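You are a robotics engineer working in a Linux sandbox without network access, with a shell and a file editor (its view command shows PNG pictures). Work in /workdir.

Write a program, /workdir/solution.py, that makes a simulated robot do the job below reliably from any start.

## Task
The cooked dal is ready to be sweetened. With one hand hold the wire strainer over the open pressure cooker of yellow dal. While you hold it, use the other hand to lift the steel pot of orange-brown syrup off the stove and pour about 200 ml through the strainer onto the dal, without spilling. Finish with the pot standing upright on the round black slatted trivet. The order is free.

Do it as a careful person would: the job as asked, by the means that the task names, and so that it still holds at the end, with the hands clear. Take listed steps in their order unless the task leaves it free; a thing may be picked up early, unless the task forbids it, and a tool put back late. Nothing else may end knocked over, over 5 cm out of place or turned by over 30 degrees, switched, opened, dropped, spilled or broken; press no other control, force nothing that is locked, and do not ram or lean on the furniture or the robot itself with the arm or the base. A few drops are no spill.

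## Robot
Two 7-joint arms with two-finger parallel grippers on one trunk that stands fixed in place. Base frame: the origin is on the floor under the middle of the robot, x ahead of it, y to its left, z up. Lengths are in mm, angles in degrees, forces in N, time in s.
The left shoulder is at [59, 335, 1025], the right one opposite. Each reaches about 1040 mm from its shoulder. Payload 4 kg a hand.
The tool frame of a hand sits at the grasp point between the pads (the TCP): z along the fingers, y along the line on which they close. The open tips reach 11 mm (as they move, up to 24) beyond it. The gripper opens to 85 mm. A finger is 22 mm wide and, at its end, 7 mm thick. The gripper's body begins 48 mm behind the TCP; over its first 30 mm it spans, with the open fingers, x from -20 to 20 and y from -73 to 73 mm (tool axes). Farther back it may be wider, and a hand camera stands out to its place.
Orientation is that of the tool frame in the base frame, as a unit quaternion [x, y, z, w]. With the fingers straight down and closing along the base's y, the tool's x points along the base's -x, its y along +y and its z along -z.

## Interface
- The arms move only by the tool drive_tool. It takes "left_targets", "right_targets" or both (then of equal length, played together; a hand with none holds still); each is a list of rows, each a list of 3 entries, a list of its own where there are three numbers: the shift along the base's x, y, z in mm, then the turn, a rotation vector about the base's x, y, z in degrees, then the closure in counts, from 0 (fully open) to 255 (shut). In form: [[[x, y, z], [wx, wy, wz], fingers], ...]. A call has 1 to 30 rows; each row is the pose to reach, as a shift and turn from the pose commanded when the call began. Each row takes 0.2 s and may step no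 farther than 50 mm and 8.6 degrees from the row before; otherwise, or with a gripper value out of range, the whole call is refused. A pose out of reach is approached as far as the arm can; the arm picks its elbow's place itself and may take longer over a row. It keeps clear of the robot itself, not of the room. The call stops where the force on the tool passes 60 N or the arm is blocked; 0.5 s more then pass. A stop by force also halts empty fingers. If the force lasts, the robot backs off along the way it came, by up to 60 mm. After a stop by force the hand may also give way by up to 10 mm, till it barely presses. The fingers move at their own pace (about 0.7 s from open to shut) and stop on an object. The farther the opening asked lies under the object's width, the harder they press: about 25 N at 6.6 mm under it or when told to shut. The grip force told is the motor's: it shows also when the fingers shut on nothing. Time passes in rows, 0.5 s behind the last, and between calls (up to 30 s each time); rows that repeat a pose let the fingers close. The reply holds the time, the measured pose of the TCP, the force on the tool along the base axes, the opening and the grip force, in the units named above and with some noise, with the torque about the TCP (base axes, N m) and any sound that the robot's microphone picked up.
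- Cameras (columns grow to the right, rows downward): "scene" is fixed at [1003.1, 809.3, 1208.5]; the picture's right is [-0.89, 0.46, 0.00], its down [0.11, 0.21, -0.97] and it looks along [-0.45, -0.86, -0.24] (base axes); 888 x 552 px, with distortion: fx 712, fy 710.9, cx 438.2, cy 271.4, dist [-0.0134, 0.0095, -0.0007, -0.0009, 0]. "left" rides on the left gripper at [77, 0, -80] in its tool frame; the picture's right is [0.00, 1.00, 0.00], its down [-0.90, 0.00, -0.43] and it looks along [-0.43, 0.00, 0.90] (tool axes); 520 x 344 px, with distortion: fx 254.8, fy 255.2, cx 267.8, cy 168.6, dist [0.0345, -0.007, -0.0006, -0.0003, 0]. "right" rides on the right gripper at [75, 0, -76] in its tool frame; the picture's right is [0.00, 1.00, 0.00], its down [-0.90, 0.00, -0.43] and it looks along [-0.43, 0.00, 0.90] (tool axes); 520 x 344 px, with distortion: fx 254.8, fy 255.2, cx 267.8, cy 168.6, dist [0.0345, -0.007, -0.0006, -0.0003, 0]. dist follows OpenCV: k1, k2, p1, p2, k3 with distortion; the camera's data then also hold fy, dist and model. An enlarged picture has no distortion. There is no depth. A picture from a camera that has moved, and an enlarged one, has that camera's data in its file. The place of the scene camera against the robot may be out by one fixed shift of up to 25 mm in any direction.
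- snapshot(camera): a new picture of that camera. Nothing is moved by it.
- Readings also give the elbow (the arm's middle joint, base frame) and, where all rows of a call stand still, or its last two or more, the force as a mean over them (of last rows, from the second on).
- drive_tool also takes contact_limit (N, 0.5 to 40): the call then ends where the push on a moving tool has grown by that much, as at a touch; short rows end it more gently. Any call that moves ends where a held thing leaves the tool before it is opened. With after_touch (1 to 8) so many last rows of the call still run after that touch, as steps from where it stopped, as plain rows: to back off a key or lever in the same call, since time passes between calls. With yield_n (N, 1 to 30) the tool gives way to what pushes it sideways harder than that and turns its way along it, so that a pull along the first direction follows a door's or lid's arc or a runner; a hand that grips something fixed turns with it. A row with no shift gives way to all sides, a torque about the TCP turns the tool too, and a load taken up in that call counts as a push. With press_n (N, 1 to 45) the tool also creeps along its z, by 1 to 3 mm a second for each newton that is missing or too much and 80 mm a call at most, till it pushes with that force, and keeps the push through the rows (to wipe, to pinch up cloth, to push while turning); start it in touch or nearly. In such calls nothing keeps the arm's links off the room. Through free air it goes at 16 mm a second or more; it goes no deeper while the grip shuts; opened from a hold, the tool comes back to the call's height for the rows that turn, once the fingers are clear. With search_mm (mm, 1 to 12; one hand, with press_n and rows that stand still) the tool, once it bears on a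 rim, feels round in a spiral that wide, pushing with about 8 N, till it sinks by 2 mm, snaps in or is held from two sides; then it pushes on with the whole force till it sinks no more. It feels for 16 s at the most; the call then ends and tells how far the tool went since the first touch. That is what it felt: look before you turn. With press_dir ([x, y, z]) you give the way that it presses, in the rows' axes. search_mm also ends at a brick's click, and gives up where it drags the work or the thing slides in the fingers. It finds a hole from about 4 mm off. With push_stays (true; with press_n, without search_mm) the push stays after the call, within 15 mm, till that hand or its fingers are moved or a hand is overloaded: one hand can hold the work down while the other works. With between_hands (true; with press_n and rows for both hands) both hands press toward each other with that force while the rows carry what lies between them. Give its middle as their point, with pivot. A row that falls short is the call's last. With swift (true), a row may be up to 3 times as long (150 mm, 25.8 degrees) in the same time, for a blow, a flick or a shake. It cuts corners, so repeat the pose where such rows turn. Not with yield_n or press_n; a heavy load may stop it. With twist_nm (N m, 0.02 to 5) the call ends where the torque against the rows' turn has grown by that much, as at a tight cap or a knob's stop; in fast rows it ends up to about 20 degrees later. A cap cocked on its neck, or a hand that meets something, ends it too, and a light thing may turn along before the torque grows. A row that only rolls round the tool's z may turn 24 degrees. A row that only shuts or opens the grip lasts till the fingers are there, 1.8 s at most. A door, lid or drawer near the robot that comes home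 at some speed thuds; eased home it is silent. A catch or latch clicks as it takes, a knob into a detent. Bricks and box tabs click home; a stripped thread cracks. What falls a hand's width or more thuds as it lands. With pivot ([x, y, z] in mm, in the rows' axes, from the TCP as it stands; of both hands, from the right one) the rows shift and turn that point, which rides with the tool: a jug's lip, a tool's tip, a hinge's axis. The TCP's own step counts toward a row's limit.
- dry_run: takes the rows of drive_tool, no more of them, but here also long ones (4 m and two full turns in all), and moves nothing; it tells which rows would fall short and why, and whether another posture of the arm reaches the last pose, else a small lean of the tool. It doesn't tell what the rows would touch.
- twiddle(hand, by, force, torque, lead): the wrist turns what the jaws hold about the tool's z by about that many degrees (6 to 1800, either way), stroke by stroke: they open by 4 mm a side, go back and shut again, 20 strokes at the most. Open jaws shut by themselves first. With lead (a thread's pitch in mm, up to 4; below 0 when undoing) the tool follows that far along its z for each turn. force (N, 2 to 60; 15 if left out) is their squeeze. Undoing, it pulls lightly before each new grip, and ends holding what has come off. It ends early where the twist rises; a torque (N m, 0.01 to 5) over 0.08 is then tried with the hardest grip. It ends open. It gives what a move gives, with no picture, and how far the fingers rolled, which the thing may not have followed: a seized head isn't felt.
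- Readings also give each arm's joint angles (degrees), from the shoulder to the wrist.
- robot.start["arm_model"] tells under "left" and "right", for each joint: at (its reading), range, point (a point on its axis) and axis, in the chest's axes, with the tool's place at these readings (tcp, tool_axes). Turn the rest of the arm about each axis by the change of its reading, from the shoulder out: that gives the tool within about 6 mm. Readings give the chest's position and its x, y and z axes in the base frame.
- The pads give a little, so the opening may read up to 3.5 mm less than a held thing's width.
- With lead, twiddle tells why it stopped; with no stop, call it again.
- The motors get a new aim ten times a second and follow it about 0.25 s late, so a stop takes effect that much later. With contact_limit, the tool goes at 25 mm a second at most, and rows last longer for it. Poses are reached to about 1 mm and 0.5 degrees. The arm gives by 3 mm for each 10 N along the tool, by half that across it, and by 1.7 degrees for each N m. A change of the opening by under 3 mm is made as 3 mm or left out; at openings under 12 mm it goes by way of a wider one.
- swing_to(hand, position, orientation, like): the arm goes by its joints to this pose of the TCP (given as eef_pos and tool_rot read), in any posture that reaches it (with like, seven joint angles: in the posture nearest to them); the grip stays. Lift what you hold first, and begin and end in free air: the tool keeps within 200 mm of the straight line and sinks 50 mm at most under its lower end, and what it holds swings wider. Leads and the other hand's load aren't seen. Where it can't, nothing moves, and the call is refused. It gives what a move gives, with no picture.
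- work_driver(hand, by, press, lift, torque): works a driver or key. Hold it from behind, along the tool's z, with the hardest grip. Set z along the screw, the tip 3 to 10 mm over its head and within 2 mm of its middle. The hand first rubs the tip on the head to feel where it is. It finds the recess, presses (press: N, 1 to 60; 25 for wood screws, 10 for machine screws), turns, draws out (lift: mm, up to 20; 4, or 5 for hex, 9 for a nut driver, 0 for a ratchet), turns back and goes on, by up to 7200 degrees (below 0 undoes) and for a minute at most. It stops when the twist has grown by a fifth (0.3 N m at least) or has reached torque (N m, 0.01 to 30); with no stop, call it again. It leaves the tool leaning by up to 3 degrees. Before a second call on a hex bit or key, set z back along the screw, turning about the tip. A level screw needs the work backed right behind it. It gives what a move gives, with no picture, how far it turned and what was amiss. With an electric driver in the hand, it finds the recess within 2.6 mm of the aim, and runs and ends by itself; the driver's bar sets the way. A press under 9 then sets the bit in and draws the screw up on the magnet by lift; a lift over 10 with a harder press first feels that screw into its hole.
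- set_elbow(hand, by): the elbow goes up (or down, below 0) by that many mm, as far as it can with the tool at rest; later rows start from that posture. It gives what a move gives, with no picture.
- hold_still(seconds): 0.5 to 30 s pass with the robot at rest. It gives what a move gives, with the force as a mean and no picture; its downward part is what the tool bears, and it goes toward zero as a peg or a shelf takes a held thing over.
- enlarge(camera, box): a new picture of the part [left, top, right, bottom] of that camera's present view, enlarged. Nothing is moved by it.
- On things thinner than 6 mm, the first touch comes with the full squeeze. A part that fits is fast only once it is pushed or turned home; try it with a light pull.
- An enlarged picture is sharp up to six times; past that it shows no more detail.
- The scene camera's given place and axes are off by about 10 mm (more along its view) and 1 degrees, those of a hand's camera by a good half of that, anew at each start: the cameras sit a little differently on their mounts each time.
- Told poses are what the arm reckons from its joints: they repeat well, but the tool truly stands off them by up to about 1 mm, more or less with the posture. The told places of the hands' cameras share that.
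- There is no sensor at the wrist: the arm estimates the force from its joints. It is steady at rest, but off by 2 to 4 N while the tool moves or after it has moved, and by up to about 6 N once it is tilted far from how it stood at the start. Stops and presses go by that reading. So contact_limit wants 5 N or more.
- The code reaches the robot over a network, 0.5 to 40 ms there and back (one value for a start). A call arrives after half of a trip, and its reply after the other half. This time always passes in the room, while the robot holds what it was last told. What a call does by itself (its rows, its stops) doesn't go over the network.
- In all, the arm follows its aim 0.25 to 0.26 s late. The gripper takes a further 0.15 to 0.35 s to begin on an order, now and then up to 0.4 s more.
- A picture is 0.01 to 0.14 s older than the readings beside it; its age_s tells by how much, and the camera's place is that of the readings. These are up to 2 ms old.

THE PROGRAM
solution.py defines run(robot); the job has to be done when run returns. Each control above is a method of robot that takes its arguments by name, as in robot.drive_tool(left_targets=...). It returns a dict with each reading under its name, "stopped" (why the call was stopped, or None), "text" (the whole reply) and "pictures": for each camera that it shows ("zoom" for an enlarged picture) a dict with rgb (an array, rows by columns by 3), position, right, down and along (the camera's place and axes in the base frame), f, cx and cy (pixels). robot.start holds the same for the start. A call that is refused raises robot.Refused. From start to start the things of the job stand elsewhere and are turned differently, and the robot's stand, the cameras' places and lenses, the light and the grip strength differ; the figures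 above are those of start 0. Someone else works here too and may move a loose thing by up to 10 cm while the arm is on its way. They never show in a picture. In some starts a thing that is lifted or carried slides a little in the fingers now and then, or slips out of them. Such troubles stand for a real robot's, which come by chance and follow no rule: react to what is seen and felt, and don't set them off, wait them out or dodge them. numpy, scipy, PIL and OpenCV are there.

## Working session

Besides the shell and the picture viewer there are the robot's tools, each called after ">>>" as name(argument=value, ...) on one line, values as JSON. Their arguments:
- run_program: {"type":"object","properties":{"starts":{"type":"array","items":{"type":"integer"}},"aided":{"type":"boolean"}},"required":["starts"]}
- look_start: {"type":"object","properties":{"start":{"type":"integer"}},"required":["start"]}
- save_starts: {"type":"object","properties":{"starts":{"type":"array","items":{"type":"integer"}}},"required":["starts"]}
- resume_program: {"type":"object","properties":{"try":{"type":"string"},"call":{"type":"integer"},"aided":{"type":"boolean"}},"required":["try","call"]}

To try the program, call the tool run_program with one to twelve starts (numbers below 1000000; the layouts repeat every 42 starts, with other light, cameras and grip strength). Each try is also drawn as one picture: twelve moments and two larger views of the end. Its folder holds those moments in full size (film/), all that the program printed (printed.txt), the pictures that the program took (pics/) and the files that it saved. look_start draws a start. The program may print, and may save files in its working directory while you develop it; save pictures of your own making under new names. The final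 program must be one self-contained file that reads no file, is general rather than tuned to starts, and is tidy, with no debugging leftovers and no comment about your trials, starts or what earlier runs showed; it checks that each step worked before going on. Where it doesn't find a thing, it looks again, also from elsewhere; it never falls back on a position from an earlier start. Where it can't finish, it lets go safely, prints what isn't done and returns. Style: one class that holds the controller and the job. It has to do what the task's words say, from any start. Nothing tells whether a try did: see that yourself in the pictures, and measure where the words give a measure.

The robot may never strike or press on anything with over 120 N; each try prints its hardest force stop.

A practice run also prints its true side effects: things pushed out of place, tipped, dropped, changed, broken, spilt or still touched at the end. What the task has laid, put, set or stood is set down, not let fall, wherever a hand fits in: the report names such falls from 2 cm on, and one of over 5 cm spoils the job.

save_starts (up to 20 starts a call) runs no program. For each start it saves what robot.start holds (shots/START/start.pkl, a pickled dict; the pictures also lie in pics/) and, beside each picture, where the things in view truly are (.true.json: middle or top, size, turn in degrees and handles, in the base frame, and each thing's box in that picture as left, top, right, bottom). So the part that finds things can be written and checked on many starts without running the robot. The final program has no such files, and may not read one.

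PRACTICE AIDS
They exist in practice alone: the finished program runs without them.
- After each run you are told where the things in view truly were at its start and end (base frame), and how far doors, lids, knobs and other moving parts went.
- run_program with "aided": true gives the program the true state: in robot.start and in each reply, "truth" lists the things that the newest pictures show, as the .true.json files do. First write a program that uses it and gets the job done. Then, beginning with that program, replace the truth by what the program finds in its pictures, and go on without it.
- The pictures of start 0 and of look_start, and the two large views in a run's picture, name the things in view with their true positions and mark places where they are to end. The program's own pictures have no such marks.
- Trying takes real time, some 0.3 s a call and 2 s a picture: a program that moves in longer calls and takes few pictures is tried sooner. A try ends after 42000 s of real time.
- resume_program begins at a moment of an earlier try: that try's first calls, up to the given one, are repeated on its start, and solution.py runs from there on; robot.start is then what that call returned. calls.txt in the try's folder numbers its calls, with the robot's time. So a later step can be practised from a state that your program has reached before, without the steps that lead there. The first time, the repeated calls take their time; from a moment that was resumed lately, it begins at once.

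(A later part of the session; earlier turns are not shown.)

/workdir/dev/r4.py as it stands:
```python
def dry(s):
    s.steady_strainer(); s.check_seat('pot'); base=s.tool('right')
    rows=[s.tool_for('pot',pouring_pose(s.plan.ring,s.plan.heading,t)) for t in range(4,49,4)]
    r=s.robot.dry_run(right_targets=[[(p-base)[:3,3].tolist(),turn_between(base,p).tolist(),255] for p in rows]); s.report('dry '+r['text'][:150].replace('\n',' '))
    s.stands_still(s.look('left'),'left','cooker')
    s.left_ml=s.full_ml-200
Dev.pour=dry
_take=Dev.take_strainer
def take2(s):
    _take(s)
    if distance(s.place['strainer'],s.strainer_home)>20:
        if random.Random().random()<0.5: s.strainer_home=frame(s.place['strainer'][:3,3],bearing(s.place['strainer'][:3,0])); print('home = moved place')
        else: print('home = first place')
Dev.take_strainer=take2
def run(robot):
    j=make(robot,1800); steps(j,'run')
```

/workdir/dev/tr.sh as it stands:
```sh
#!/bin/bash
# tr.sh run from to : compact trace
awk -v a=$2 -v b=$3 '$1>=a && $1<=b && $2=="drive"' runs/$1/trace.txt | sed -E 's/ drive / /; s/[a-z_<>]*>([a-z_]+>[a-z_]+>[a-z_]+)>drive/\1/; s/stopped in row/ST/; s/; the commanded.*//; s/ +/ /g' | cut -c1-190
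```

View /workdir/dev/o.png

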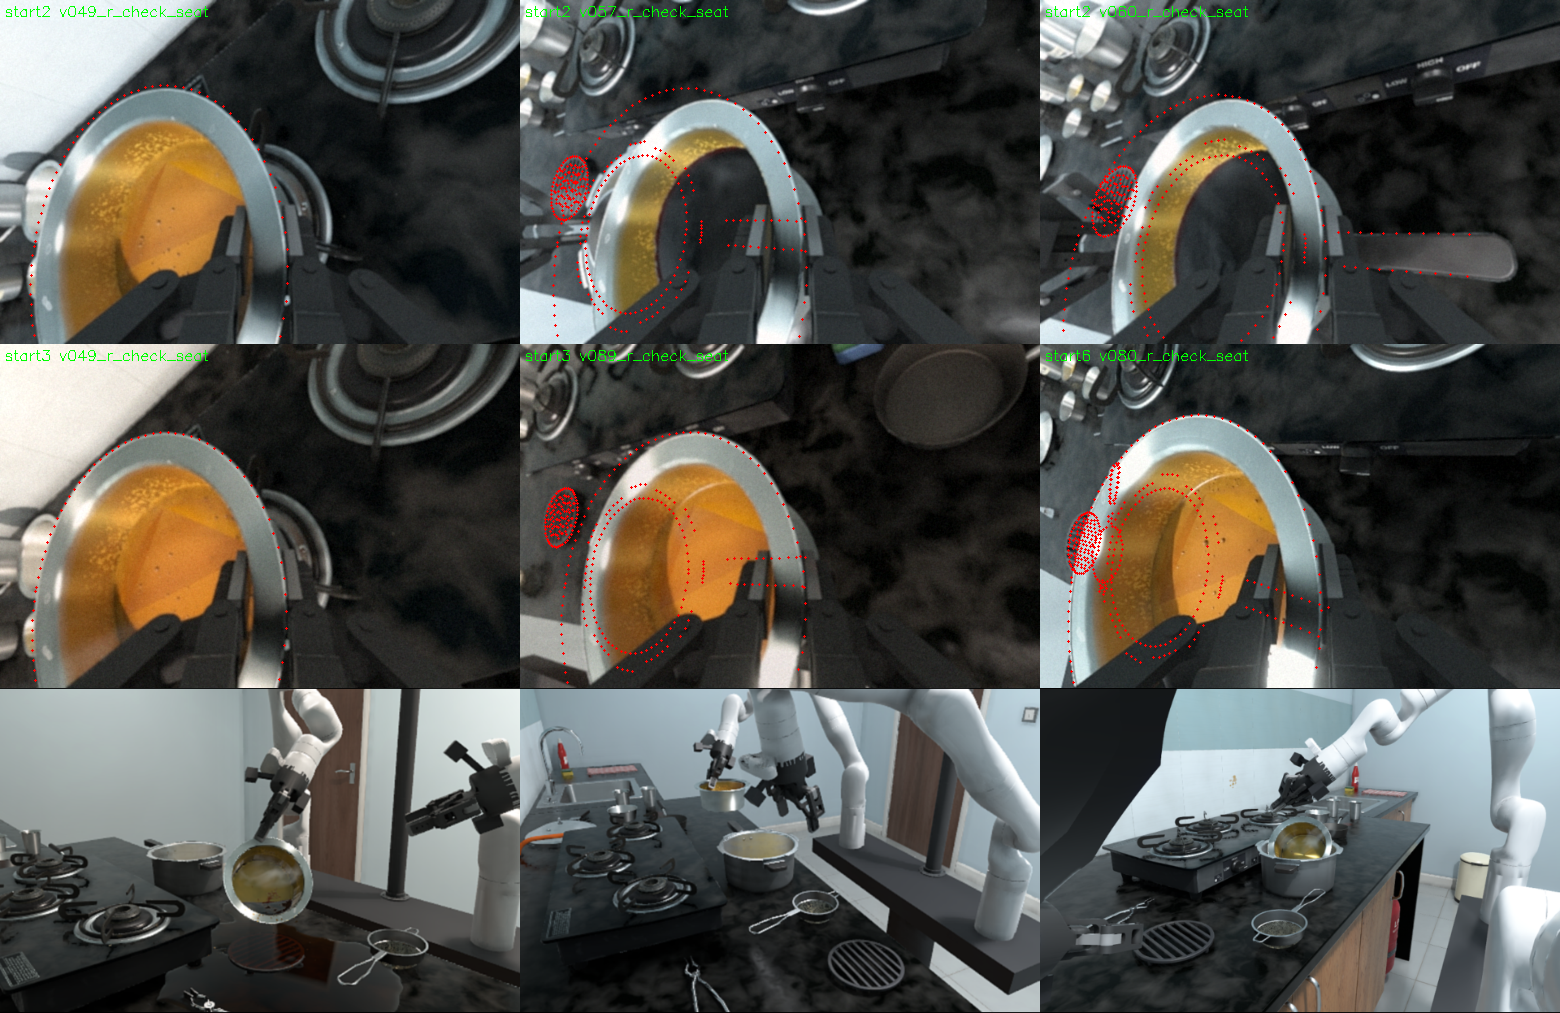

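```bash
cd /workdir
for d in runs/00[1-9]_*; do echo "== $d"; head -c 900 $d/printed.txt; done | cut -c1-170 | head -120
```

```text
== runs/003_start0
[{'name': 'wire strainer', 'centre': [507.0, 272.0, 824.0], 'size': [278.0, 106.0, 49.0], 'yaw': -95.0, 'tilt': 0, 'foot_top_z': [800.0, 849.0]}, {'name': 'steel pot', 'c
['Refused', 'start']
dict_keys(['stopped', 'text', 'clock', 'left_eef_pos', 'left_tool_rot', 'left_force', 'left_wrist_torque', 'left_gripper_width', 'left_grasp_force', 'left_joint angles', 
pre t 14.0 stop None [805.4, -3.0, 1081.2] F [0.3, -4.0, 2.2] T [0.4, 0.38, 0.23] w 55.1 g 0.1 q [30.5, 51.3, 28.2, 32.2, -27.8, 65.0, -79.9]
at t 16.3 stop None [847.0, 16.6, 1015.5] F [-1.6, -1.7, 0.9] T [0.15, 0.08, -0.02] w 55.1 g 0.1 q [27.6, 62.3, 27.5, 19.8, -28.7, 65.2, -82.9]
shut t 19.6 stop None [846.3, 16.1, 1015.5] F [-1.8, -1.4, 2.5] T [0.04, 0.27, -0.07] w 14.8 g 24.6 q [27.3, 62.8, 27.6, 18.3, -28.7, 66.5, -83.4]
lift t 22.8 stop None [846.7, 16.0, 1018.4] F [-0.6, -3.0, -3.8] T [0.21, 0.47, 0.12] w 14.8 g 24.7 q [24.3, 67.8, 27.8, 4.3, -28.7, 75.2, -87.4]
held t 28.5 stop None [846.7, 16.0, 1018.4] F [-0.3, -2.8, -4.1] T [0.19, 0.49, 0.09] w 14.8 g 24.7 q [24.3, 67.8, 27.8, 4.3, -28.7, 75.2, -87.4]
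[{'name': 'steel pot', 'centre': [918.0, 51.0, 983.0], 'size': [180.0, 180.0, 74.0], 'yaw': -89.0, 'tilt': 1, 'foot_top_z': [944.0, 1022.0]}]
down t 31.0 stop None [846.7, 15.== runs/005_start3
--- 55 33
at t 15.7 stop None [744.7, -78.0, 1015.1] F [-1.8, 1.1, 0.2] T [-0.14, -0.37, -0.48] w 55.1 g 0.1 q [40.3, 40.2, 39.7, 71.6, -40.8, 44.2, -63.0]
shut t 18.4 stop None [744.7, -78.1, 1015.0] F [-1.9, 0.2, 1.6] T [-0.15, -0.19, -0.41] w 14.8 g 39.2 q [40.3, 40.3, 39.8, 71.4, -40.7, 44.5, -63.2]
    [819.0, -50.0, 982.0] 0 [945.0, 1019.0]
lift t 22.4 stop None [744.9, -77.9, 1044.9] F [-0.8, 0.9, -6.8] T [-0.38, 0.34, -0.37] w 14.8 g 39.3 q [40.8, 39.3, 41.4, 67.8, -38.5, 48.7, -66.0]
    [819.0, -50.0, 1011.0] 1 [973.0, 1050.0]
held t 33.0 stop None [744.9, -77.8, 1044.9] F [-0.8, 0.9, -6.9] T [-0.4, 0.35, -0.36] w 14.8 g 38.9 q [40.8, 39.3, 41.4, 67.8, -38.5, 48.7, -66.0]
    [819.0, -50.0, 1011.0] 1 [973.0, 1050.0]
    [820.0, -49.0, 982.0] 0 [945.0, 1019.0]
--- 55 38
at t 45.3 stop None [748.7, -75.6, 1010.9] F [-0.8, 1.9, -1.2] T [-0.23, -0.53, -0.39] w 55.1 g 0.0 q [40.7, 4== runs/005_start37
--- 55 33
at t 15.2 stop None [745.0, -77.7, 1014.5] F [0.5, 1.4, 0.4] T [-0.33, 0.05, -0.07] w 55.2 g 0.1 q [40.8, 40.5, 40.7, 71.6, -41.5, 44.5, -62.7]
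shut t 17.9 stop None [744.9, -77.8, 1014.6] F [1.1, 2.5, -2.0] T [-0.41, -0.05, -0.16] w 14.7 g 42.4 q [40.9, 40.6, 40.8, 71.3, -41.3, 44.9, -63.0]
    [819.0, -49.0, 982.0] 0 [945.0, 1019.0]
lift t 22.1 stop None [744.7, -77.7, 1044.2] F [-1.4, 1.5, -7.6] T [-0.51, 0.55, -0.32] w 14.7 g 41.9 q [41.1, 39.5, 42.2, 67.8, -39.4, 49.0, -65.6]
    [819.0, -49.0, 1011.0] 0 [973.0, 1049.0]
held t 32.6 stop None [744.6, -77.9, 1044.5] F [1.1, 1.0, -9.8] T [-0.24, 0.72, -0.17] w 14.7 g 41.7 q [41.0, 39.5, 42.2, 67.8, -39.3, 49.1, -65.6]
    [819.0, -49.0, 1011.0] 0 [973.0, 1049.0]
    [820.0, -49.0, 982.0] 0 [945.0, 1019.0]
--- 55 38
at t 45.0 stop None [748.9, -76.1, 1010.9] F [-0.5, 0.6, -1.0] T [-0.26, -0.17, -0.02] w 55.7 g 0.0 q [40.1, 41.== runs/006_start1
left grip 22.4 0.0
right grip 22.2
 t 9.8 stop None [519.8, 316.8, 999.4] F [-1.8, 0.4, 1.4] T [-0.13, -0.24, -0.07] w 85.2 g 0.0 q [-4.5, 23.3, -8.6, 86.1, 3.3, 70.9, 175.3]
 t 11.2 stop None [671.0, 284.3, 980.1] F [-2.6, 0.5, 1.4] T [-0.21, -0.39, 0.02] w 85.2 g 0.1 q [-0.3, 46.4, -11.6, 49.1, 8.3, 85.4, 171.8]
== runs/006_start2
left grip 26.3 0.0
right grip 23.8
 t 9.6 stop None [470.0, 81.7, 999.7] F [-0.3, -1.8, 0.5] T [0.65, 0.03, 0.11] w 85.2 g 0.0 q [1.9, 33.6, -49.8, 81.3, 25.7, 76.8, 127.3]
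 t 12.1 stop None [635.6, 251.8, 980.1] F [-1.0, -0.6, 0.6] T [0.35, -0.1, 0.05] w 85.2 g 0.0 q [-11.5, 47.1, -45.6, 59.2, 31.6, 84.7, 153.5]
== runs/006_start4
left grip 13.5 0.0
right grip 20.9
 t 9.6 stop None [567.3, 297.2, 999.8] F [-0.6, -1.3, -1.1] T [0.2, 0.01, -0.07] w 85.1 g 0.1 q [1.8, 29.4, -2.7, 75.8, 1.2, 75.0, 175.6]
 t 11.6 stop None [632.9, 64.4, 979.4] F [-0.7, -0.6, 0.1] T [0.21, -0.27, -0.01] w 85.1 g 0.1 q [23.9, 49.2, -2.7, 43.0, 2.1, 88.0, 154.3]
== runs/006_start5
left grip 17.5 0.0
right grip 17.4
 t 10.4 stop None [469.8, 32.8, 1000.6] F [-0.5, 0.8, -0.7] T [-0.3, 0.05, 0.0] w 85.3 g 0.0 q [13.4, 34.3, -39.9, 75.5, 21.6, 77.7, 127.2]
 t 13.1 stop None [642.3, 250.8, 980.5] F [-0.8, 0.8, 0.3] T [-0.18, 0.04, 0.25] w 85.3 g 0.0 q [-7.9, 46.0, -37.1, 57.1, 25.8, 84.0, 157.4]
== runs/006_start6
left grip 22.3 0.0
right grip 22.6
 t 9.8 stop None [578.1, 183.2, 1000.3] F [-1.2, 0.5, -0.6] T [-0.08, -0.07, 0.12] w 85.1 g 0.0 q [15.3, 33.6, -0.9, 68.4, 0.7, 78.3, 163.6]
 t 11.3 stop None [502.5, 364.2, 980.0] F [-0.5, -0.7, 0.0] T [0.1, -0.03, 0.07] w 85.1 g 0.1 q [-20.7, 23.6, -23.1, 91.4, 9.8, 66.8, 175.4]
== runs/006_start7
left grip 23.8 0.0
right grip 25.6
 t 9.5 stop None [469.6, 131.7, 999.7] F [-0.8, 0.4, -0.8] T [-0.2, -0.09, 0.04] w 85.2 g 0.0 q [9.3, 24.4, -24.3, 86.6, 10.3, 71.3, 145.2]
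 t 11.1 stop None [635.3, 145.0, 979.8] F [-0.8, -0.4, -0.4] T [-0.15, 0.09, -0.05] w 85.2 g 0.1 q [9.1, 45.9, -21.5, 52.1, 15.1, 84.3, 154.2]
== runs/006_start8
left grip 23.0 0.0
right grip 23.8
 t 9.4 stop None [493.4, 244.8, 999.3] F [-1.6, 0.4, -0.1] T [-0.11, -0.35, 0.22] w 85.2 g 0.2 q [14.7, 20.6, 5.4, 89.9, -2.1, 70.0, 170.8]
 t 11.0 stop None [674.0, 290.8, 979.5] F [-1.6, -0.6, 0.6] T [0.0, -0.4, 0.07] w 85.2 g 0.0 q [1.9, 46.4, -4.2, 48.5, 3.0, 85.5, 174.7]
== runs/006_start9
left grip 29.9 0.0
right grip 29.0
 t 10.3 stop None [469.5, 81.9, 999.3] F [-0.5, 0.6, -1.2] T [-0.11, -0.12, 0.04] w 85.1 g 0.1 q [21.9, 26.2, -14.1, 82.1, 6.3, 72.5, 143.7]
 t 13.0 stop None [510.7, 340.6, 979.9] F [0.7, -0.2, -0.8] T [0.14, 0.13, -0.09] w 85.1 g 0.0 q [-12.6, 23.7, -15.9, 90.1, 6.7, 67.2, 175.5]
== runs/007_start0
shut t 19.4 stop None [498.8, 176.5, 852.7] F [-1.6, 0.3, 1.6] T [-0.07, -0.08, -0.19] w 30.4 g 24.7 q [67.4, 55.5, 67.7, 93.7, -33.4, 64.8, -80.5]
STOP clock: 22.0
left_eef_pos: [498.5, 176.4, 993.3]
left_tool_rot: [0.726, 0.665, 0.129, -0.115]
left_force: [-1.5, -2.1, -0.1]
left_wrist_torque: [0.35, -0.17, -0.01]
left_gripper_width: 7.5
left_grasp_force: 1.6
left_joint angles: [69.3, 45.3, 75.1, 82.5, -23.7, 81.7, -82.5]
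left_elbow: [176.0, 50.0, 1317.1]
right_eef_pos: [352.2, -131.7, 1210.5]
right_tool_rot: [0.0, 1.0, -0.001, 0.0]
right_force: [-0.5, -0.9, -0.6]
right_wrist_torque: [0.08, -0.02, -0.03]
right_gripper_width: 85.3
right_grasp_force: 0.0
right_joint angles: [30.7, 6.7, -3.9, 69.1, 0.5, 104.3, 145.5]
right_elbow: [105.0, -310.2, 1443.0]
left joints allow a turn about the tool's z of: [300.0, -120.0]
chest position: [-0.1, -0.1, 1024.8]
chest axes: [[1.0, 0.0, 0.0], [0.0, 1== runs/008_start4
strainer 73 90 w 0.0 0.0 g 19.9 [452.0, 248.0, 814.0] 14
STOP stopped in row 1 (left hand): the held thing left the tool; the commanded pose is now the measured one
STOP stopped in row 3 (left hand): the held thing left the tool; the commanded pose is now the measured one
strainer 80 75 w 0.0 0.0 g 20.7 [472.0, 257.0, 814.0] 14
strainer 110 90 w 0.0 0.0 g 14.6 [482.0, 259.0, 814.0] 14
strainer 150 90 w 0.0 0.0 g 21.1 [484.0, 260.0, 814.0] 14
strainer 175 90 w 0.0 0.0 g 21.8 [484.0, 260.0, 814.0] 14
pot 55 34 w 14.8 12.9 g 25.3 dz 25.2 J4 55.7 [(982.0, 0), (1007.0, 0), (990.0, 9)]
pot 60 39 w 15.5 15.5 g 25.5 dz 25.3 J4 49.6 [(984.0, 2), (1010.0, 3), (1010.0, 3)]
pot 64 44 w 14.8 15.2 g 26.2 dz 25.1 J4 39.1 [(984.0, 3), (1011.0, 3), (1011.0, 3)]
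pot 68 48 w 14.8 14.8 g 25.0 dz 11.4 J4 28.2 [(984.0, 2), (996.0, 2), (999.0, 2)]
pot 72 53 w 13.3 13.3 g 23.4 dz -0.5 J4 1.5 [(983.0, 1), (982.0== runs/008_start5
strainer 73 90 w 13.7 13.7 g 21.9 [460.0, 32.0, 849.0] 0
strainer 80 75 w 13.7 13.7 g 21.9 [460.0, 32.0, 850.0] 0
strainer 110 90 w 13.7 14.0 g 22.0 [460.0, 9.0, 838.0] 2
strainer 150 90 w 29.9 29.9 g 21.5 [459.0, 12.0, 836.0] 8
strainer 175 90 w 29.9 29.9 g 21.5 [459.0, 16.0, 848.0] 0
pot 55 34 w 14.8 13.3 g 21.6 dz 25.0 J4 53.7 [(982.0, 0), (989.0, 9), (989.0, 9)]
pot 60 39 w 15.5 14.4 g 21.8 dz 23.2 J4 41.4 [(982.0, 0), (988.0, 8), (988.0, 8)]
pot 64 44 w 15.1 15.1 g 22.1 dz 29.6 J4 28.2 [(982.0, 0), (1012.0, 1), (1008.0, 1)]
pot 68 48 w 14.4 14.4 g 19.7 dz 0.7 J4 2.1 [(982.0, 0), (983.0, 1), (983.0, 1)]
pot 72 53 w 13.7 13.7 g 20.2 dz 5.9 J4 3.8 [(982.0, 0), (983.0, 1), (983.0, 1)]
pot 72 57 w 13.3 13.7 g 18.5 dz 1.0 J4 12.7 [(984.0, 2), (982.0, 0), (982.0, 0)]
== runs/009_start5
pot 62 32 41 w 15.5 15.5 g 21.7 dz 24.8 J4 57.8 [869.0, -50.0] [([869.0, -50.0, 982.0], -90.0, 0), ([870.0, -50.0, 982.0], -89.0, 0), ([870.0, -49.0, 1007.0], -89.0, 0), 
pot 65 35 45 w 15.5 15.5 g 21.1 dz 25.1 J4 56.9 [870.0, -49.0] [([870.0, -49.0, 982.0], -89.0, 0), ([869.0, -51.0, 983.0], -91.0, 1), ([870.0, -52.0, 1009.0], -91.0, 1), 
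```

```bash
cd /workdir && ls && ls dev && wc -l dev/core.py dev/hooks.py
```

```text
dev
pics
runs
shots
solution.py
start0
a1.py
a2.py
a3.py
a4.py
base.py
c0.png
c12.png
c21.png
c3.png
c31.png
c33.png
c35.png
c8.png
cam.py
collect.py
core.py
core_v1.py
e1.py
e2.py
e3.py
e4.py
e5.py
e6.py
e7.py
g1.py
geo.py
hooks.py
kin.py
l1.py
m0.png
m1.png
m2.png
m3.png
mk.py
mont.py
o.png
o2.png
p1.py
p2.py
part_const.py
part_geo.py
part_see.py
pp.py
r1.py
r2.py
r3.py
r4.py
show.py
t1.py
t2.py
t3.py
t4.py
t5.py
tab.py
tr.sh
vt.py
 1018 dev/core.py
   75 dev/hooks.py
 1093 total
```

```bash
cd /workdir && sed -n 1,420p dev/core.py
```

```text
"""Strains about 200 ml of syrup from the pot onto the dal and leaves the pot on the trivet.

The left hand holds the strainer and the right hand the pot. Things are found by fitting their
outlines to the pictures of the hand cameras, whose mounts are calibrated on the way. The pot is
tilted step by step, and the syrup's level in it tells how much has been poured.
Lengths are in mm and angles in degrees; poses are 4 x 4 matrices in the base frame.
"""
from itertools import product
from types import SimpleNamespace

import cv2
import numpy as np
from numpy.linalg import inv, norm
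from scipy.ndimage import gaussian_filter1d, map_coordinates, maximum_filter
from scipy.optimize import brentq
from scipy.spatial.transform import Rotation

WANTED_ML, SHORT_ML = 200.0, 25.0
HEAD_ML, TAIL_ML = 90.0, 35.0  # how far the tilt may run ahead of the flow, and beyond the amount
AFTERFLOW_ML = 10.0
TROUBLES = 8
USUAL_WORKTOP = 800.0

POT_RADIUS, POT_HEIGHT, POT_BORE, POT_FLOOR = 90.0, 74.0, 70.7, -72.5
POT_WEIR = (72.0, -3.0)  # radius and height of the edge that the syrup has to pass
COOKER_RADIUS, COOKER_HEIGHT = 124.0, 116.0
STRAINER_RADIUS, STRAINER_HEIGHT = 56.7, 49.0
TRIVET_RADIUS, TRIVET_HEIGHT = 76.5, 15.0
STOVE_BOX = np.array([[-150.0, -700.0, -300.0], [300.0, 116.0, -115.0]])  # from the rim of the pot on it

# Shift and turn of one row, and the number of rows over which a move gathers and loses speed.
BRISK, CARRY, GENTLE, CREEP = (46.0, 8.0, 2), (26.0, 4.0, 4), (10.0, 2.0, 2), (2.5, 0.6, 1)
TIPPING, POURING = (14.0, 3.0, 2), (5.0, 0.9, 1)
OPEN, AJAR, SHUT = 0, 90, 255

# Spheres (x, y, z, radius) that cover a hand in its tool frame.
HAND = np.array([
    [0, 0, 0, 20], [0, 30, -50, 30], [0, -30, -50, 30], [0, 0, -90, 42], [0, 0, -135, 44], [0, 0, -180, 48],
    [0, 0, -240, 48], [0, 0, -310, 55], [80, 0, -88, 32], [-45, 0, -110, 26], [55, 22, -178, 32], [55, -22, -178, 32]],
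    dtype=float)
UP = np.array([0.0, 0.0, 1.0])


# Geometry

def unit(v):
    return v / norm(v, axis=-1, keepdims=True)


def toward(azimuth):
    a = np.radians(azimuth)
    return np.array([np.cos(a), np.sin(a), 0.0])


def bearing(v):
    return np.degrees(np.arctan2(v[1], v[0]))


def wrap(angle):
    return (angle + 180.0) % 360.0 - 180.0


def angle_between(a, b):
    return np.degrees(np.arctan2(norm(np.cross(a, b)), np.dot(a, b)))


def rigid(position, rotation):
    pose = np.eye(4)
    pose[:3, :3], pose[:3, 3] = rotation, position
    return pose


def frame(position=(0, 0, 0), yaw=0.0, pitch=0.0, roll=0.0):
    """A pose whose x axis heads along yaw and dips by pitch."""
    return rigid(position, Rotation.from_euler("ZYX", [yaw, pitch, roll], degrees=True).as_matrix())


def rotation(vector):
    return Rotation.from_rotvec(vector, degrees=True).as_matrix()


def turn_between(a, b):
    """The rotation vector, in base axes, that takes pose a to pose b."""
    return Rotation.from_matrix(b[:3, :3] @ a[:3, :3].T).as_rotvec(degrees=True)


def swing(a, b):
    """The shortest rotation that takes direction a to direction b."""
    axis = np.cross(a, b)
    return rotation(axis / max(norm(axis), 1e-9) * angle_between(a, b))


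def nudge(step):
    return rigid(step[:3], rotation(step[3:]))


def shifted(pose, by):
    return rigid(pose[:3, 3] + by, pose[:3, :3])


def backed(pose, by):
    return shifted(pose, -by * pose[:3, 2])


def apply(pose, points):
    return np.asarray(points, float) @ pose[:3, :3].T + pose[:3, 3]


def distance(a, b):
    return norm(a[:3, 3] - b[:3, 3])


def tilt_of(pose):
    return angle_between(pose[:3, 2], UP)


def without_roll(pose):
    return frame(pose[:3, 3], bearing(pose[:3, 0]), angle_between(pose[:3, 0], UP) - 90)


def camera_bearing(tool):
    """The side on which the hand's camera would be if the fingers were swung to point down."""
    return bearing(swing(tool[:3, 2], -UP) @ tool[:3, 0])


def box_gap(points, low, high):
    return norm(np.maximum(np.maximum(low - points, points - high), 0), axis=1)


def drum_gap(points, top, radius):
    beside = np.maximum(norm(points[:, :2] - top[:2], axis=1) - radius, 0)
    return np.hypot(beside, np.maximum(points[:, 2] - top[2], 0))


def spheres_gap(a, b):
    return np.min(norm(a[:, None, :3] - b[None, :, :3], axis=2) - a[:, None, 3] - b[None, :, 3])


def placed(pose, spheres):
    return np.column_stack([apply(pose, spheres[:, :3]), spheres[:, 3]])


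def paced(path, pace):
    """One pose a row along a closely spaced path, starting and ending softly."""
    shift, turn, ramp = pace
    steps = [max(distance(a, b) / shift, norm(turn_between(a, b)) / turn, 1e-6) for a, b in zip(path, path[1:])]
    done = np.r_[0, np.cumsum(steps)]
    count = int(np.ceil(done[-1])) + ramp - 1
    speeds = np.minimum(np.minimum(np.arange(1, count + 1), np.arange(count, 0, -1)), ramp)
    rows = []
    for index in np.interp(np.cumsum(speeds) / speeds.sum() * done[-1], done, np.arange(len(path))):
        i = min(int(index), len(path) - 2)
        a, b, part = path[i], path[i + 1], index - i
        rows.append(rigid(a[:3, 3] + part * (b - a)[:3, 3], rotation(part * turn_between(a, b)) @ a[:3, :3]))
    return rows


# Grips and pouring

def pot_grip(steep, lean, depth=42.5):
    """The tool in the pot's frame, whose x axis points from the grip to the pouring lip.

    The fingers clamp flange and wall slantwise, which wedges the pot against drooping;
    their lean along the rim brings the wrist nearer to the robot.
    """
    slant = frame(pitch=steep)
    inward, across, along = slant[:3, 0], slant[:3, 2], np.array([0.0, -1.0, 0.0])
    cos, sin = np.cos(np.radians(lean)), np.sin(np.radians(lean))
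    z, x = cos * inward + sin * along, cos * along - sin * inward
    width = 18.5 * across[0] - 4.0 * across[2] + 1.5
    tip = np.array([-POT_RADIUS, 0.0, -1.0]) + depth * inward + 7.0 * along
    return rigid(tip - 24.0 * z + 11.0 * x + across * width / 2, np.column_stack([x, np.cross(z, x), z]))


def strainer_grip(lean):
    """The tool in the strainer's frame: on the plate at the handle's root, the camera over the handle."""
    return backed(frame((78.0, 0, 0), pitch=lean, roll=180.0), 6.0)


def pouring_pose(ring, heading, tilt):
    """The pot with its lip just short of the ring's middle and its base just above the ring."""
    a = np.radians(tilt)
    lip = ring - 12.0 * toward(heading) + (16.0 + POT_HEIGHT * np.cos(a) - 22.0 * np.sin(a)) * UP
    return frame(lip, heading, tilt) @ frame((-POT_RADIUS, 0, 0))


def volume_under(level, tilt):
    """The syrup (ml) in a tilted pot whose axis meets the surface at the given height."""
    x = np.linspace(-POT_BORE, POT_BORE, 201)
    depth = np.maximum(level - POT_FLOOR + x * np.tan(np.radians(tilt)), 0)
    return np.sum(2 * np.sqrt(np.maximum(POT_BORE ** 2 - x ** 2, 0)) * depth) * (x[1] - x[0]) / 1000


def volume_at_tilt(tilt):
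    """The most that the pot can hold at a tilt."""
    return volume_under(POT_WEIR[1] - POT_WEIR[0] * np.tan(np.radians(tilt)), tilt)


def tilt_for_volume(volume):
    return brentq(lambda tilt: volume_at_tilt(tilt) - np.clip(volume, 40, volume_at_tilt(1)), 0, 85)


# Outlines: rows of an edge point and the direction from its bright to its dark side

def arc(radius, start=0.0, end=360.0, height=0.0, outward=1.0, spacing=5.0):
    count = max(2, int(np.radians(end - start) * radius / spacing))
    out = np.array([toward(start + (end - start) * (i + 0.5) / count) for i in range(count)])
    return np.hstack([radius * out + height * UP, outward * out])


def bar(start, end, half_width, height=0.0, spacing=5.0):
    start, end = np.array([*start, height]), np.array([*end, height])
    count = max(2, int(norm(end - start) / spacing))
    middle = start + np.outer((np.arange(count) + 0.5) / count, end - start)
    side = np.tile(np.cross(UP, unit(end - start)), (count, 1))
    return np.vstack([np.hstack([middle + half_width * s, s]) for s in (side, -side)])


def wires(*corners):
    """A bent wire and its mirror image."""
    return np.vstack([bar((a[0], s * a[1]), (b[0], s * b[1]), 1.75, -1.0)
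                      for a, b in zip(corners, corners[1:]) for s in (1, -1)])


def slat(offset):
    half = np.sqrt(TRIVET_RADIUS ** 2 - offset ** 2) - 16
    return bar((-half, offset), (half, offset), 4.0, spacing=9.0)


# A thing's frame lies in the middle of its round top, with x along its handle or slats.
HANDLE = wires((103, 5.7), (131, 13.5), (185, 14.7), (194, 5))
THINGS = {
    "pot": SimpleNamespace(
        height=220.0, hue=(15, 40), turns=0, rim=arc(POT_RADIUS + 0.7, height=-0.5, spacing=3.0),
        detail=arc(73.2, height=-5.0, outward=-1.0)),
    "cooker": SimpleNamespace(
        height=COOKER_HEIGHT, hue=(40, 70), turns=360, rim=arc(102.8, height=-2.0, outward=-1.0),
        detail=np.vstack([arc(122.3, a - 10, a + 10) for a in range(30, 360, 60)]
                         + [arc(115.0, a - 13, a + 13, -1.0) for a in range(60, 360, 60)]
                         + [arc(124.0, -7, 7, -5.0, spacing=2.0), bar((150, 0), (255, 0), 14.0, -14.0)])),
    "strainer": SimpleNamespace(
        height=STRAINER_HEIGHT, hue=None, turns=360, rim=arc(STRAINER_RADIUS, 10, 350, -0.5),
        detail=np.vstack([bar((60, 0), (87, 0), 6.5), HANDLE, wires((-60, 11.5), (-77, 9.7))])),
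    "trivet": SimpleNamespace(
        height=TRIVET_HEIGHT, hue=None, turns=180, rim=arc(TRIVET_RADIUS + 0.4),
        detail=np.vstack([slat(18.5 * k) for k in range(-3, 4)])),
}
BODIES = {
    "pot": np.array([[0, 0, -37, 80]] + [[*70 * toward(a)[:2], -8, 22] for a in range(0, 360, 30)], dtype=float),
    "strainer": np.array([[0, 0, -10, 58], [-65, 0, 0, 16], [130, 0, 0, 18], [180, 0, 0, 18]], dtype=float),
}


def outline_of(name):
    thing = THINGS[name]
    return np.vstack([thing.rim, thing.detail]) if thing.turns else thing.rim


# Pictures

def make_view(picture, tool):
    """A picture with what the fits need; steel stands out best from food and worktop in blue."""
    rgb = np.asarray(picture["rgb"])
    grey = rgb[..., 2].astype(np.float32)
    return SimpleNamespace(
        tool=tool, rgb=rgb, grey=grey, slope=np.gradient(cv2.GaussianBlur(grey, (0, 0), 1.0))[::-1],
        focal=np.array([picture["f"], picture.get("fy", picture["f"])]),
        centre=np.array([picture["cx"], picture["cy"]]), dist=np.array(picture.get("dist", np.zeros(5))))


def project(view, camera, points):
    """Pixel positions of points; those far off the camera's axis land outside the picture."""
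    local = (points - camera[:3, 3]) @ camera[:3, :3]
    flat = np.clip(local[..., :2] / np.maximum(local[..., 2:], 1.0), -1.5, 1.5)
    x, y = flat[..., 0], flat[..., 1]
    k1, k2, p1, p2, k3 = view.dist
    r2 = x * x + y * y
    gain = 1 + r2 * (k1 + r2 * (k2 + r2 * k3))
    x, y = x * gain + 2 * p1 * x * y + p2 * (r2 + 2 * x * x), y * gain + p1 * (r2 + 2 * y * y) + 2 * p2 * x * y
    return np.stack([x, y], axis=-1) * view.focal + view.centre


def in_picture(view, pixels):
    return ((pixels >= 3) & (pixels < np.array(view.grey.shape[::-1]) - 4)).all(axis=-1)


def sample(image, pixels):
    return map_coordinates(image, [pixels[..., 1], pixels[..., 0]], order=1, mode="nearest")


def projected_edges(view, camera, pose, outline):
    """Where an outline lies in a picture, its bright-to-dark directions there, and the pixels per mm."""
    points, normals = apply(pose, outline[:, :3]), outline[:, 3:] @ pose[:3, :3].T
    pixels = project(view, camera, points)
    along = project(view, camera, points + np.cross(pose[:3, 2], normals)) - pixels
    across = np.column_stack([along[:, 1], -along[:, 0]]) + 1e-9
    side = np.sum(across * (project(view, camera, points + normals) - pixels), axis=1)
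    zoom = view.focal[0] / np.median(norm(points - camera[:3, 3], axis=1))
    return pixels, unit(across) * np.where(side < 0, -1, 1)[:, None], zoom


def snap_to_edges(view, camera, pose, outline, reach):
    """Finds the strongest edge within reach of each point of an outline."""
    pixels, normals, zoom = projected_edges(view, camera, pose, outline)
    reach = max(2.0, reach * zoom)
    steps = np.arange(-reach, reach + 0.1, 0.2)
    profile = sample(view.grey, pixels[:, None] + steps[:, None] * normals[:, None])
    slope = -gaussian_filter1d(profile, 4.0, order=1, mode="nearest") / 0.2
    peaks = np.where(slope == maximum_filter(slope, (1, 5)), slope, 0)
    best = np.argmax(peaks * (1 - 0.3 * (steps / reach) ** 2), axis=1)
    strength = peaks[np.arange(len(best)), best]
    shown = in_picture(view, pixels)
    good = shown & (strength > 2.5) & (np.abs(steps[best]) < reach - 0.5)
    return SimpleNamespace(good=good, shown=shown.sum(), at=(pixels + steps[best, None] * normals)[good], zoom=zoom,
                           normals=normals[good], weights=strength[good] / (strength[good] + 8.0))


def fit(views, mount, pose, outline, spread, mount_spread=(), reaches=(6, 3, 2)):
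    """Moves a thing's pose, and the camera's mount if it has a spread, till the outline lies on edges.

    A spread tells by how much each of three shifts and three turns may be off.
    Returns the pose, the mount and the least share of the outline that any view shows on an edge.
    """
    spreads = np.r_[spread, mount_spread]

    def moved(terms):
        step = terms * spreads
        return pose @ nudge(step[:6]), mount @ nudge(step[6:]) if len(mount_spread) else mount

    def misses(terms):
        thing, on_tool = moved(terms)
        points = apply(thing, outline[:, :3])
        return [np.sum((project(view, view.tool @ on_tool, points[e.good]) - e.at) * e.normals, axis=1) / e.zoom
                for view, e in zip(views, edges)]

    terms = np.zeros(len(spreads))
    for reach in reaches:
        thing, on_tool = moved(terms)
        edges = [snap_to_edges(view, view.tool @ on_tool, thing, outline, reach) for view in views]
        weights = np.concatenate([e.weights for e in edges]) * 20 / len(outline)
        for _ in range(4):
            miss = np.concatenate(misses(terms))
            slopes = np.array([(np.concatenate(misses(terms + 1e-3 * d)) - miss) / 1e-3 for d in np.eye(len(terms))])
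            trusted = slopes * weights / (1 + (miss / (0.3 * reach)) ** 2)
            terms -= np.linalg.solve(trusted @ slopes.T + np.eye(len(terms)), trusted @ miss + terms)
    share = min(np.sum(np.abs(m) < 1.5) / max(e.shown, len(outline) / 4) for m, e in zip(misses(terms), edges))
    return (*moved(terms), share)


def round_things(view, camera, rim, around, half):
    """Likely middles of level rims within half of a place and near its height, best first."""
    cell, sizes = 2.5, np.arange(0.84, 1.17, 0.02)
    ticks = np.arange(-half - 130, half + 130.1, cell)
    grid = around + np.stack(np.meshgrid(ticks, ticks, [0.0], indexing="ij"), axis=-1)[:, :, 0]
    pixels = project(view, camera, grid)
    blur = max(0.5, 0.4 * cell * view.focal[0] / norm(around - camera[:3, 3]))
    top_view = cv2.GaussianBlur(sample(cv2.GaussianBlur(view.grey, (0, 0), blur), pixels), (0, 0), 0.8)
    slope = -np.stack(np.gradient(top_view)) * in_picture(view, pixels)
    field = (slope / (norm(slope, axis=0) + 4.0)).astype(np.float32)
    scores = []
    for size in sizes:
        cells = np.rint(rim[:, :2] * size / cell).astype(int)
        edge = np.abs(cells).max()
        kernel = np.zeros((2 * edge + 1, 2 * edge + 1, 2), np.float32)
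        np.add.at(kernel, tuple((cells + edge).T), rim[:, 3:5] / len(rim))
        scores.append(sum(cv2.filter2D(field[k], -1, kernel[..., k], borderType=cv2.BORDER_CONSTANT) for k in (0, 1)))
    best = np.max(scores, axis=0) * (np.abs(grid - around).max(axis=-1) <= half)
    size = sizes[np.argmax(scores, axis=0)]
    peaks = sorted(map(tuple, np.argwhere((best == maximum_filter(best, 15)) & (best > 0.2))), key=lambda p: -best[p])
    return [camera[:3, 3] + (grid[p] - camera[:3, 3]) / size[p] for p in peaks[:6]]


def agreement(view, camera, pose, outline):
    """How well a picture shows an outline, from -1 to 1; parts out of view count as nothing."""
    pixels, normals, _ = projected_edges(view, camera, pose, outline)
    slope = np.column_stack([sample(s, pixels) for s in view.slope])
    return np.mean(-np.sum(slope * normals, axis=1) / (norm(slope, axis=1) + 2.0) * in_picture(view, pixels))


def share_of_hue(view, camera, pose, hue):
    """The share of a vessel's mouth that shows a strong colour within the given hues."""
    pixels = project(view, camera, apply(pose, np.vstack([arc(r)[:, :3] for r in (15, 35, 55)])))
    colour = np.column_stack([sample(view.rgb[..., k].astype(np.float32), pixels) for k in range(3)])
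    h, s, _ = cv2.cvtColor(colour[None] / 255, cv2.COLOR_RGB2HSV)[0].T
    return np.mean((h > hue[0]) & (h < hue[1]) & (s > 0.3) & in_picture(view, pixels))


def detect(view, mount, name, around, half):
    """The pose of a thing that stands within half of a place, or None. A wide search goes by colour too."""
    thing, camera, best, best_score = THINGS[name], view.tool @ mount, None, 0.4
    for place in round_things(view, camera, thing.rim, around, half):
        pose = fit([view], mount, frame(place), thing.rim, (10, 10, 20, 0, 0, 0), reaches=(4,))[0]
        if half > 200 and thing.hue and share_of_hue(view, camera, pose, thing.hue) < 0.5:
            continue
        if thing.turns:
            dips = (0.0, 14.0) if name == "strainer" else (0.0,)
            poses = [pose @ frame(yaw=yaw, pitch=dip) for yaw in np.arange(0, thing.turns, 2.0) for dip in dips]
            pose = max(poses, key=lambda p: agreement(view, camera, p, thing.detail))
            spread = (10, 10, 20, 0, tilt_of(pose), 5)
            pose = fit([view], mount, pose, outline_of(name), spread, reaches=(4, 3, 2))[0]
        score = min(agreement(view, camera, pose, part) for part in (thing.rim, thing.detail))
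        if score > best_score:
            best, best_score = pose, score
    return best


def syrup_level(views, mount, pots):
    """The height in the pot's frame at which the surface, seen on the far wall, meets its axis; or None."""
    levels, steps = np.arange(-12.0, -95.0, -0.2), []
    for view, pot in zip(views, pots):
        camera = view.tool @ mount
        away = bearing(-apply(inv(pot), camera[:3, 3]))
        wall = arc(POT_BORE, away - 85, away + 85, spacing=0.7)[:, :3]
        wall[:, 2] = -(wall @ pot[2, :3]) / pot[2, 2]
        lines = wall + levels[:, None, None] * UP
        pixels = project(view, camera, apply(pot, lines))
        shade = sample(np.log(view.rgb[..., :2].astype(np.float32).sum(axis=-1) + 10), pixels)
        slope = -gaussian_filter1d(shade, 3, axis=0, order=1, mode="nearest") / 0.2
        on_wall = (lines[..., 2] > POT_FLOOR + 2) & (lines[..., 2] < -10)
        steps.append(np.mean(slope * on_wall * in_picture(view, pixels), axis=1))
```

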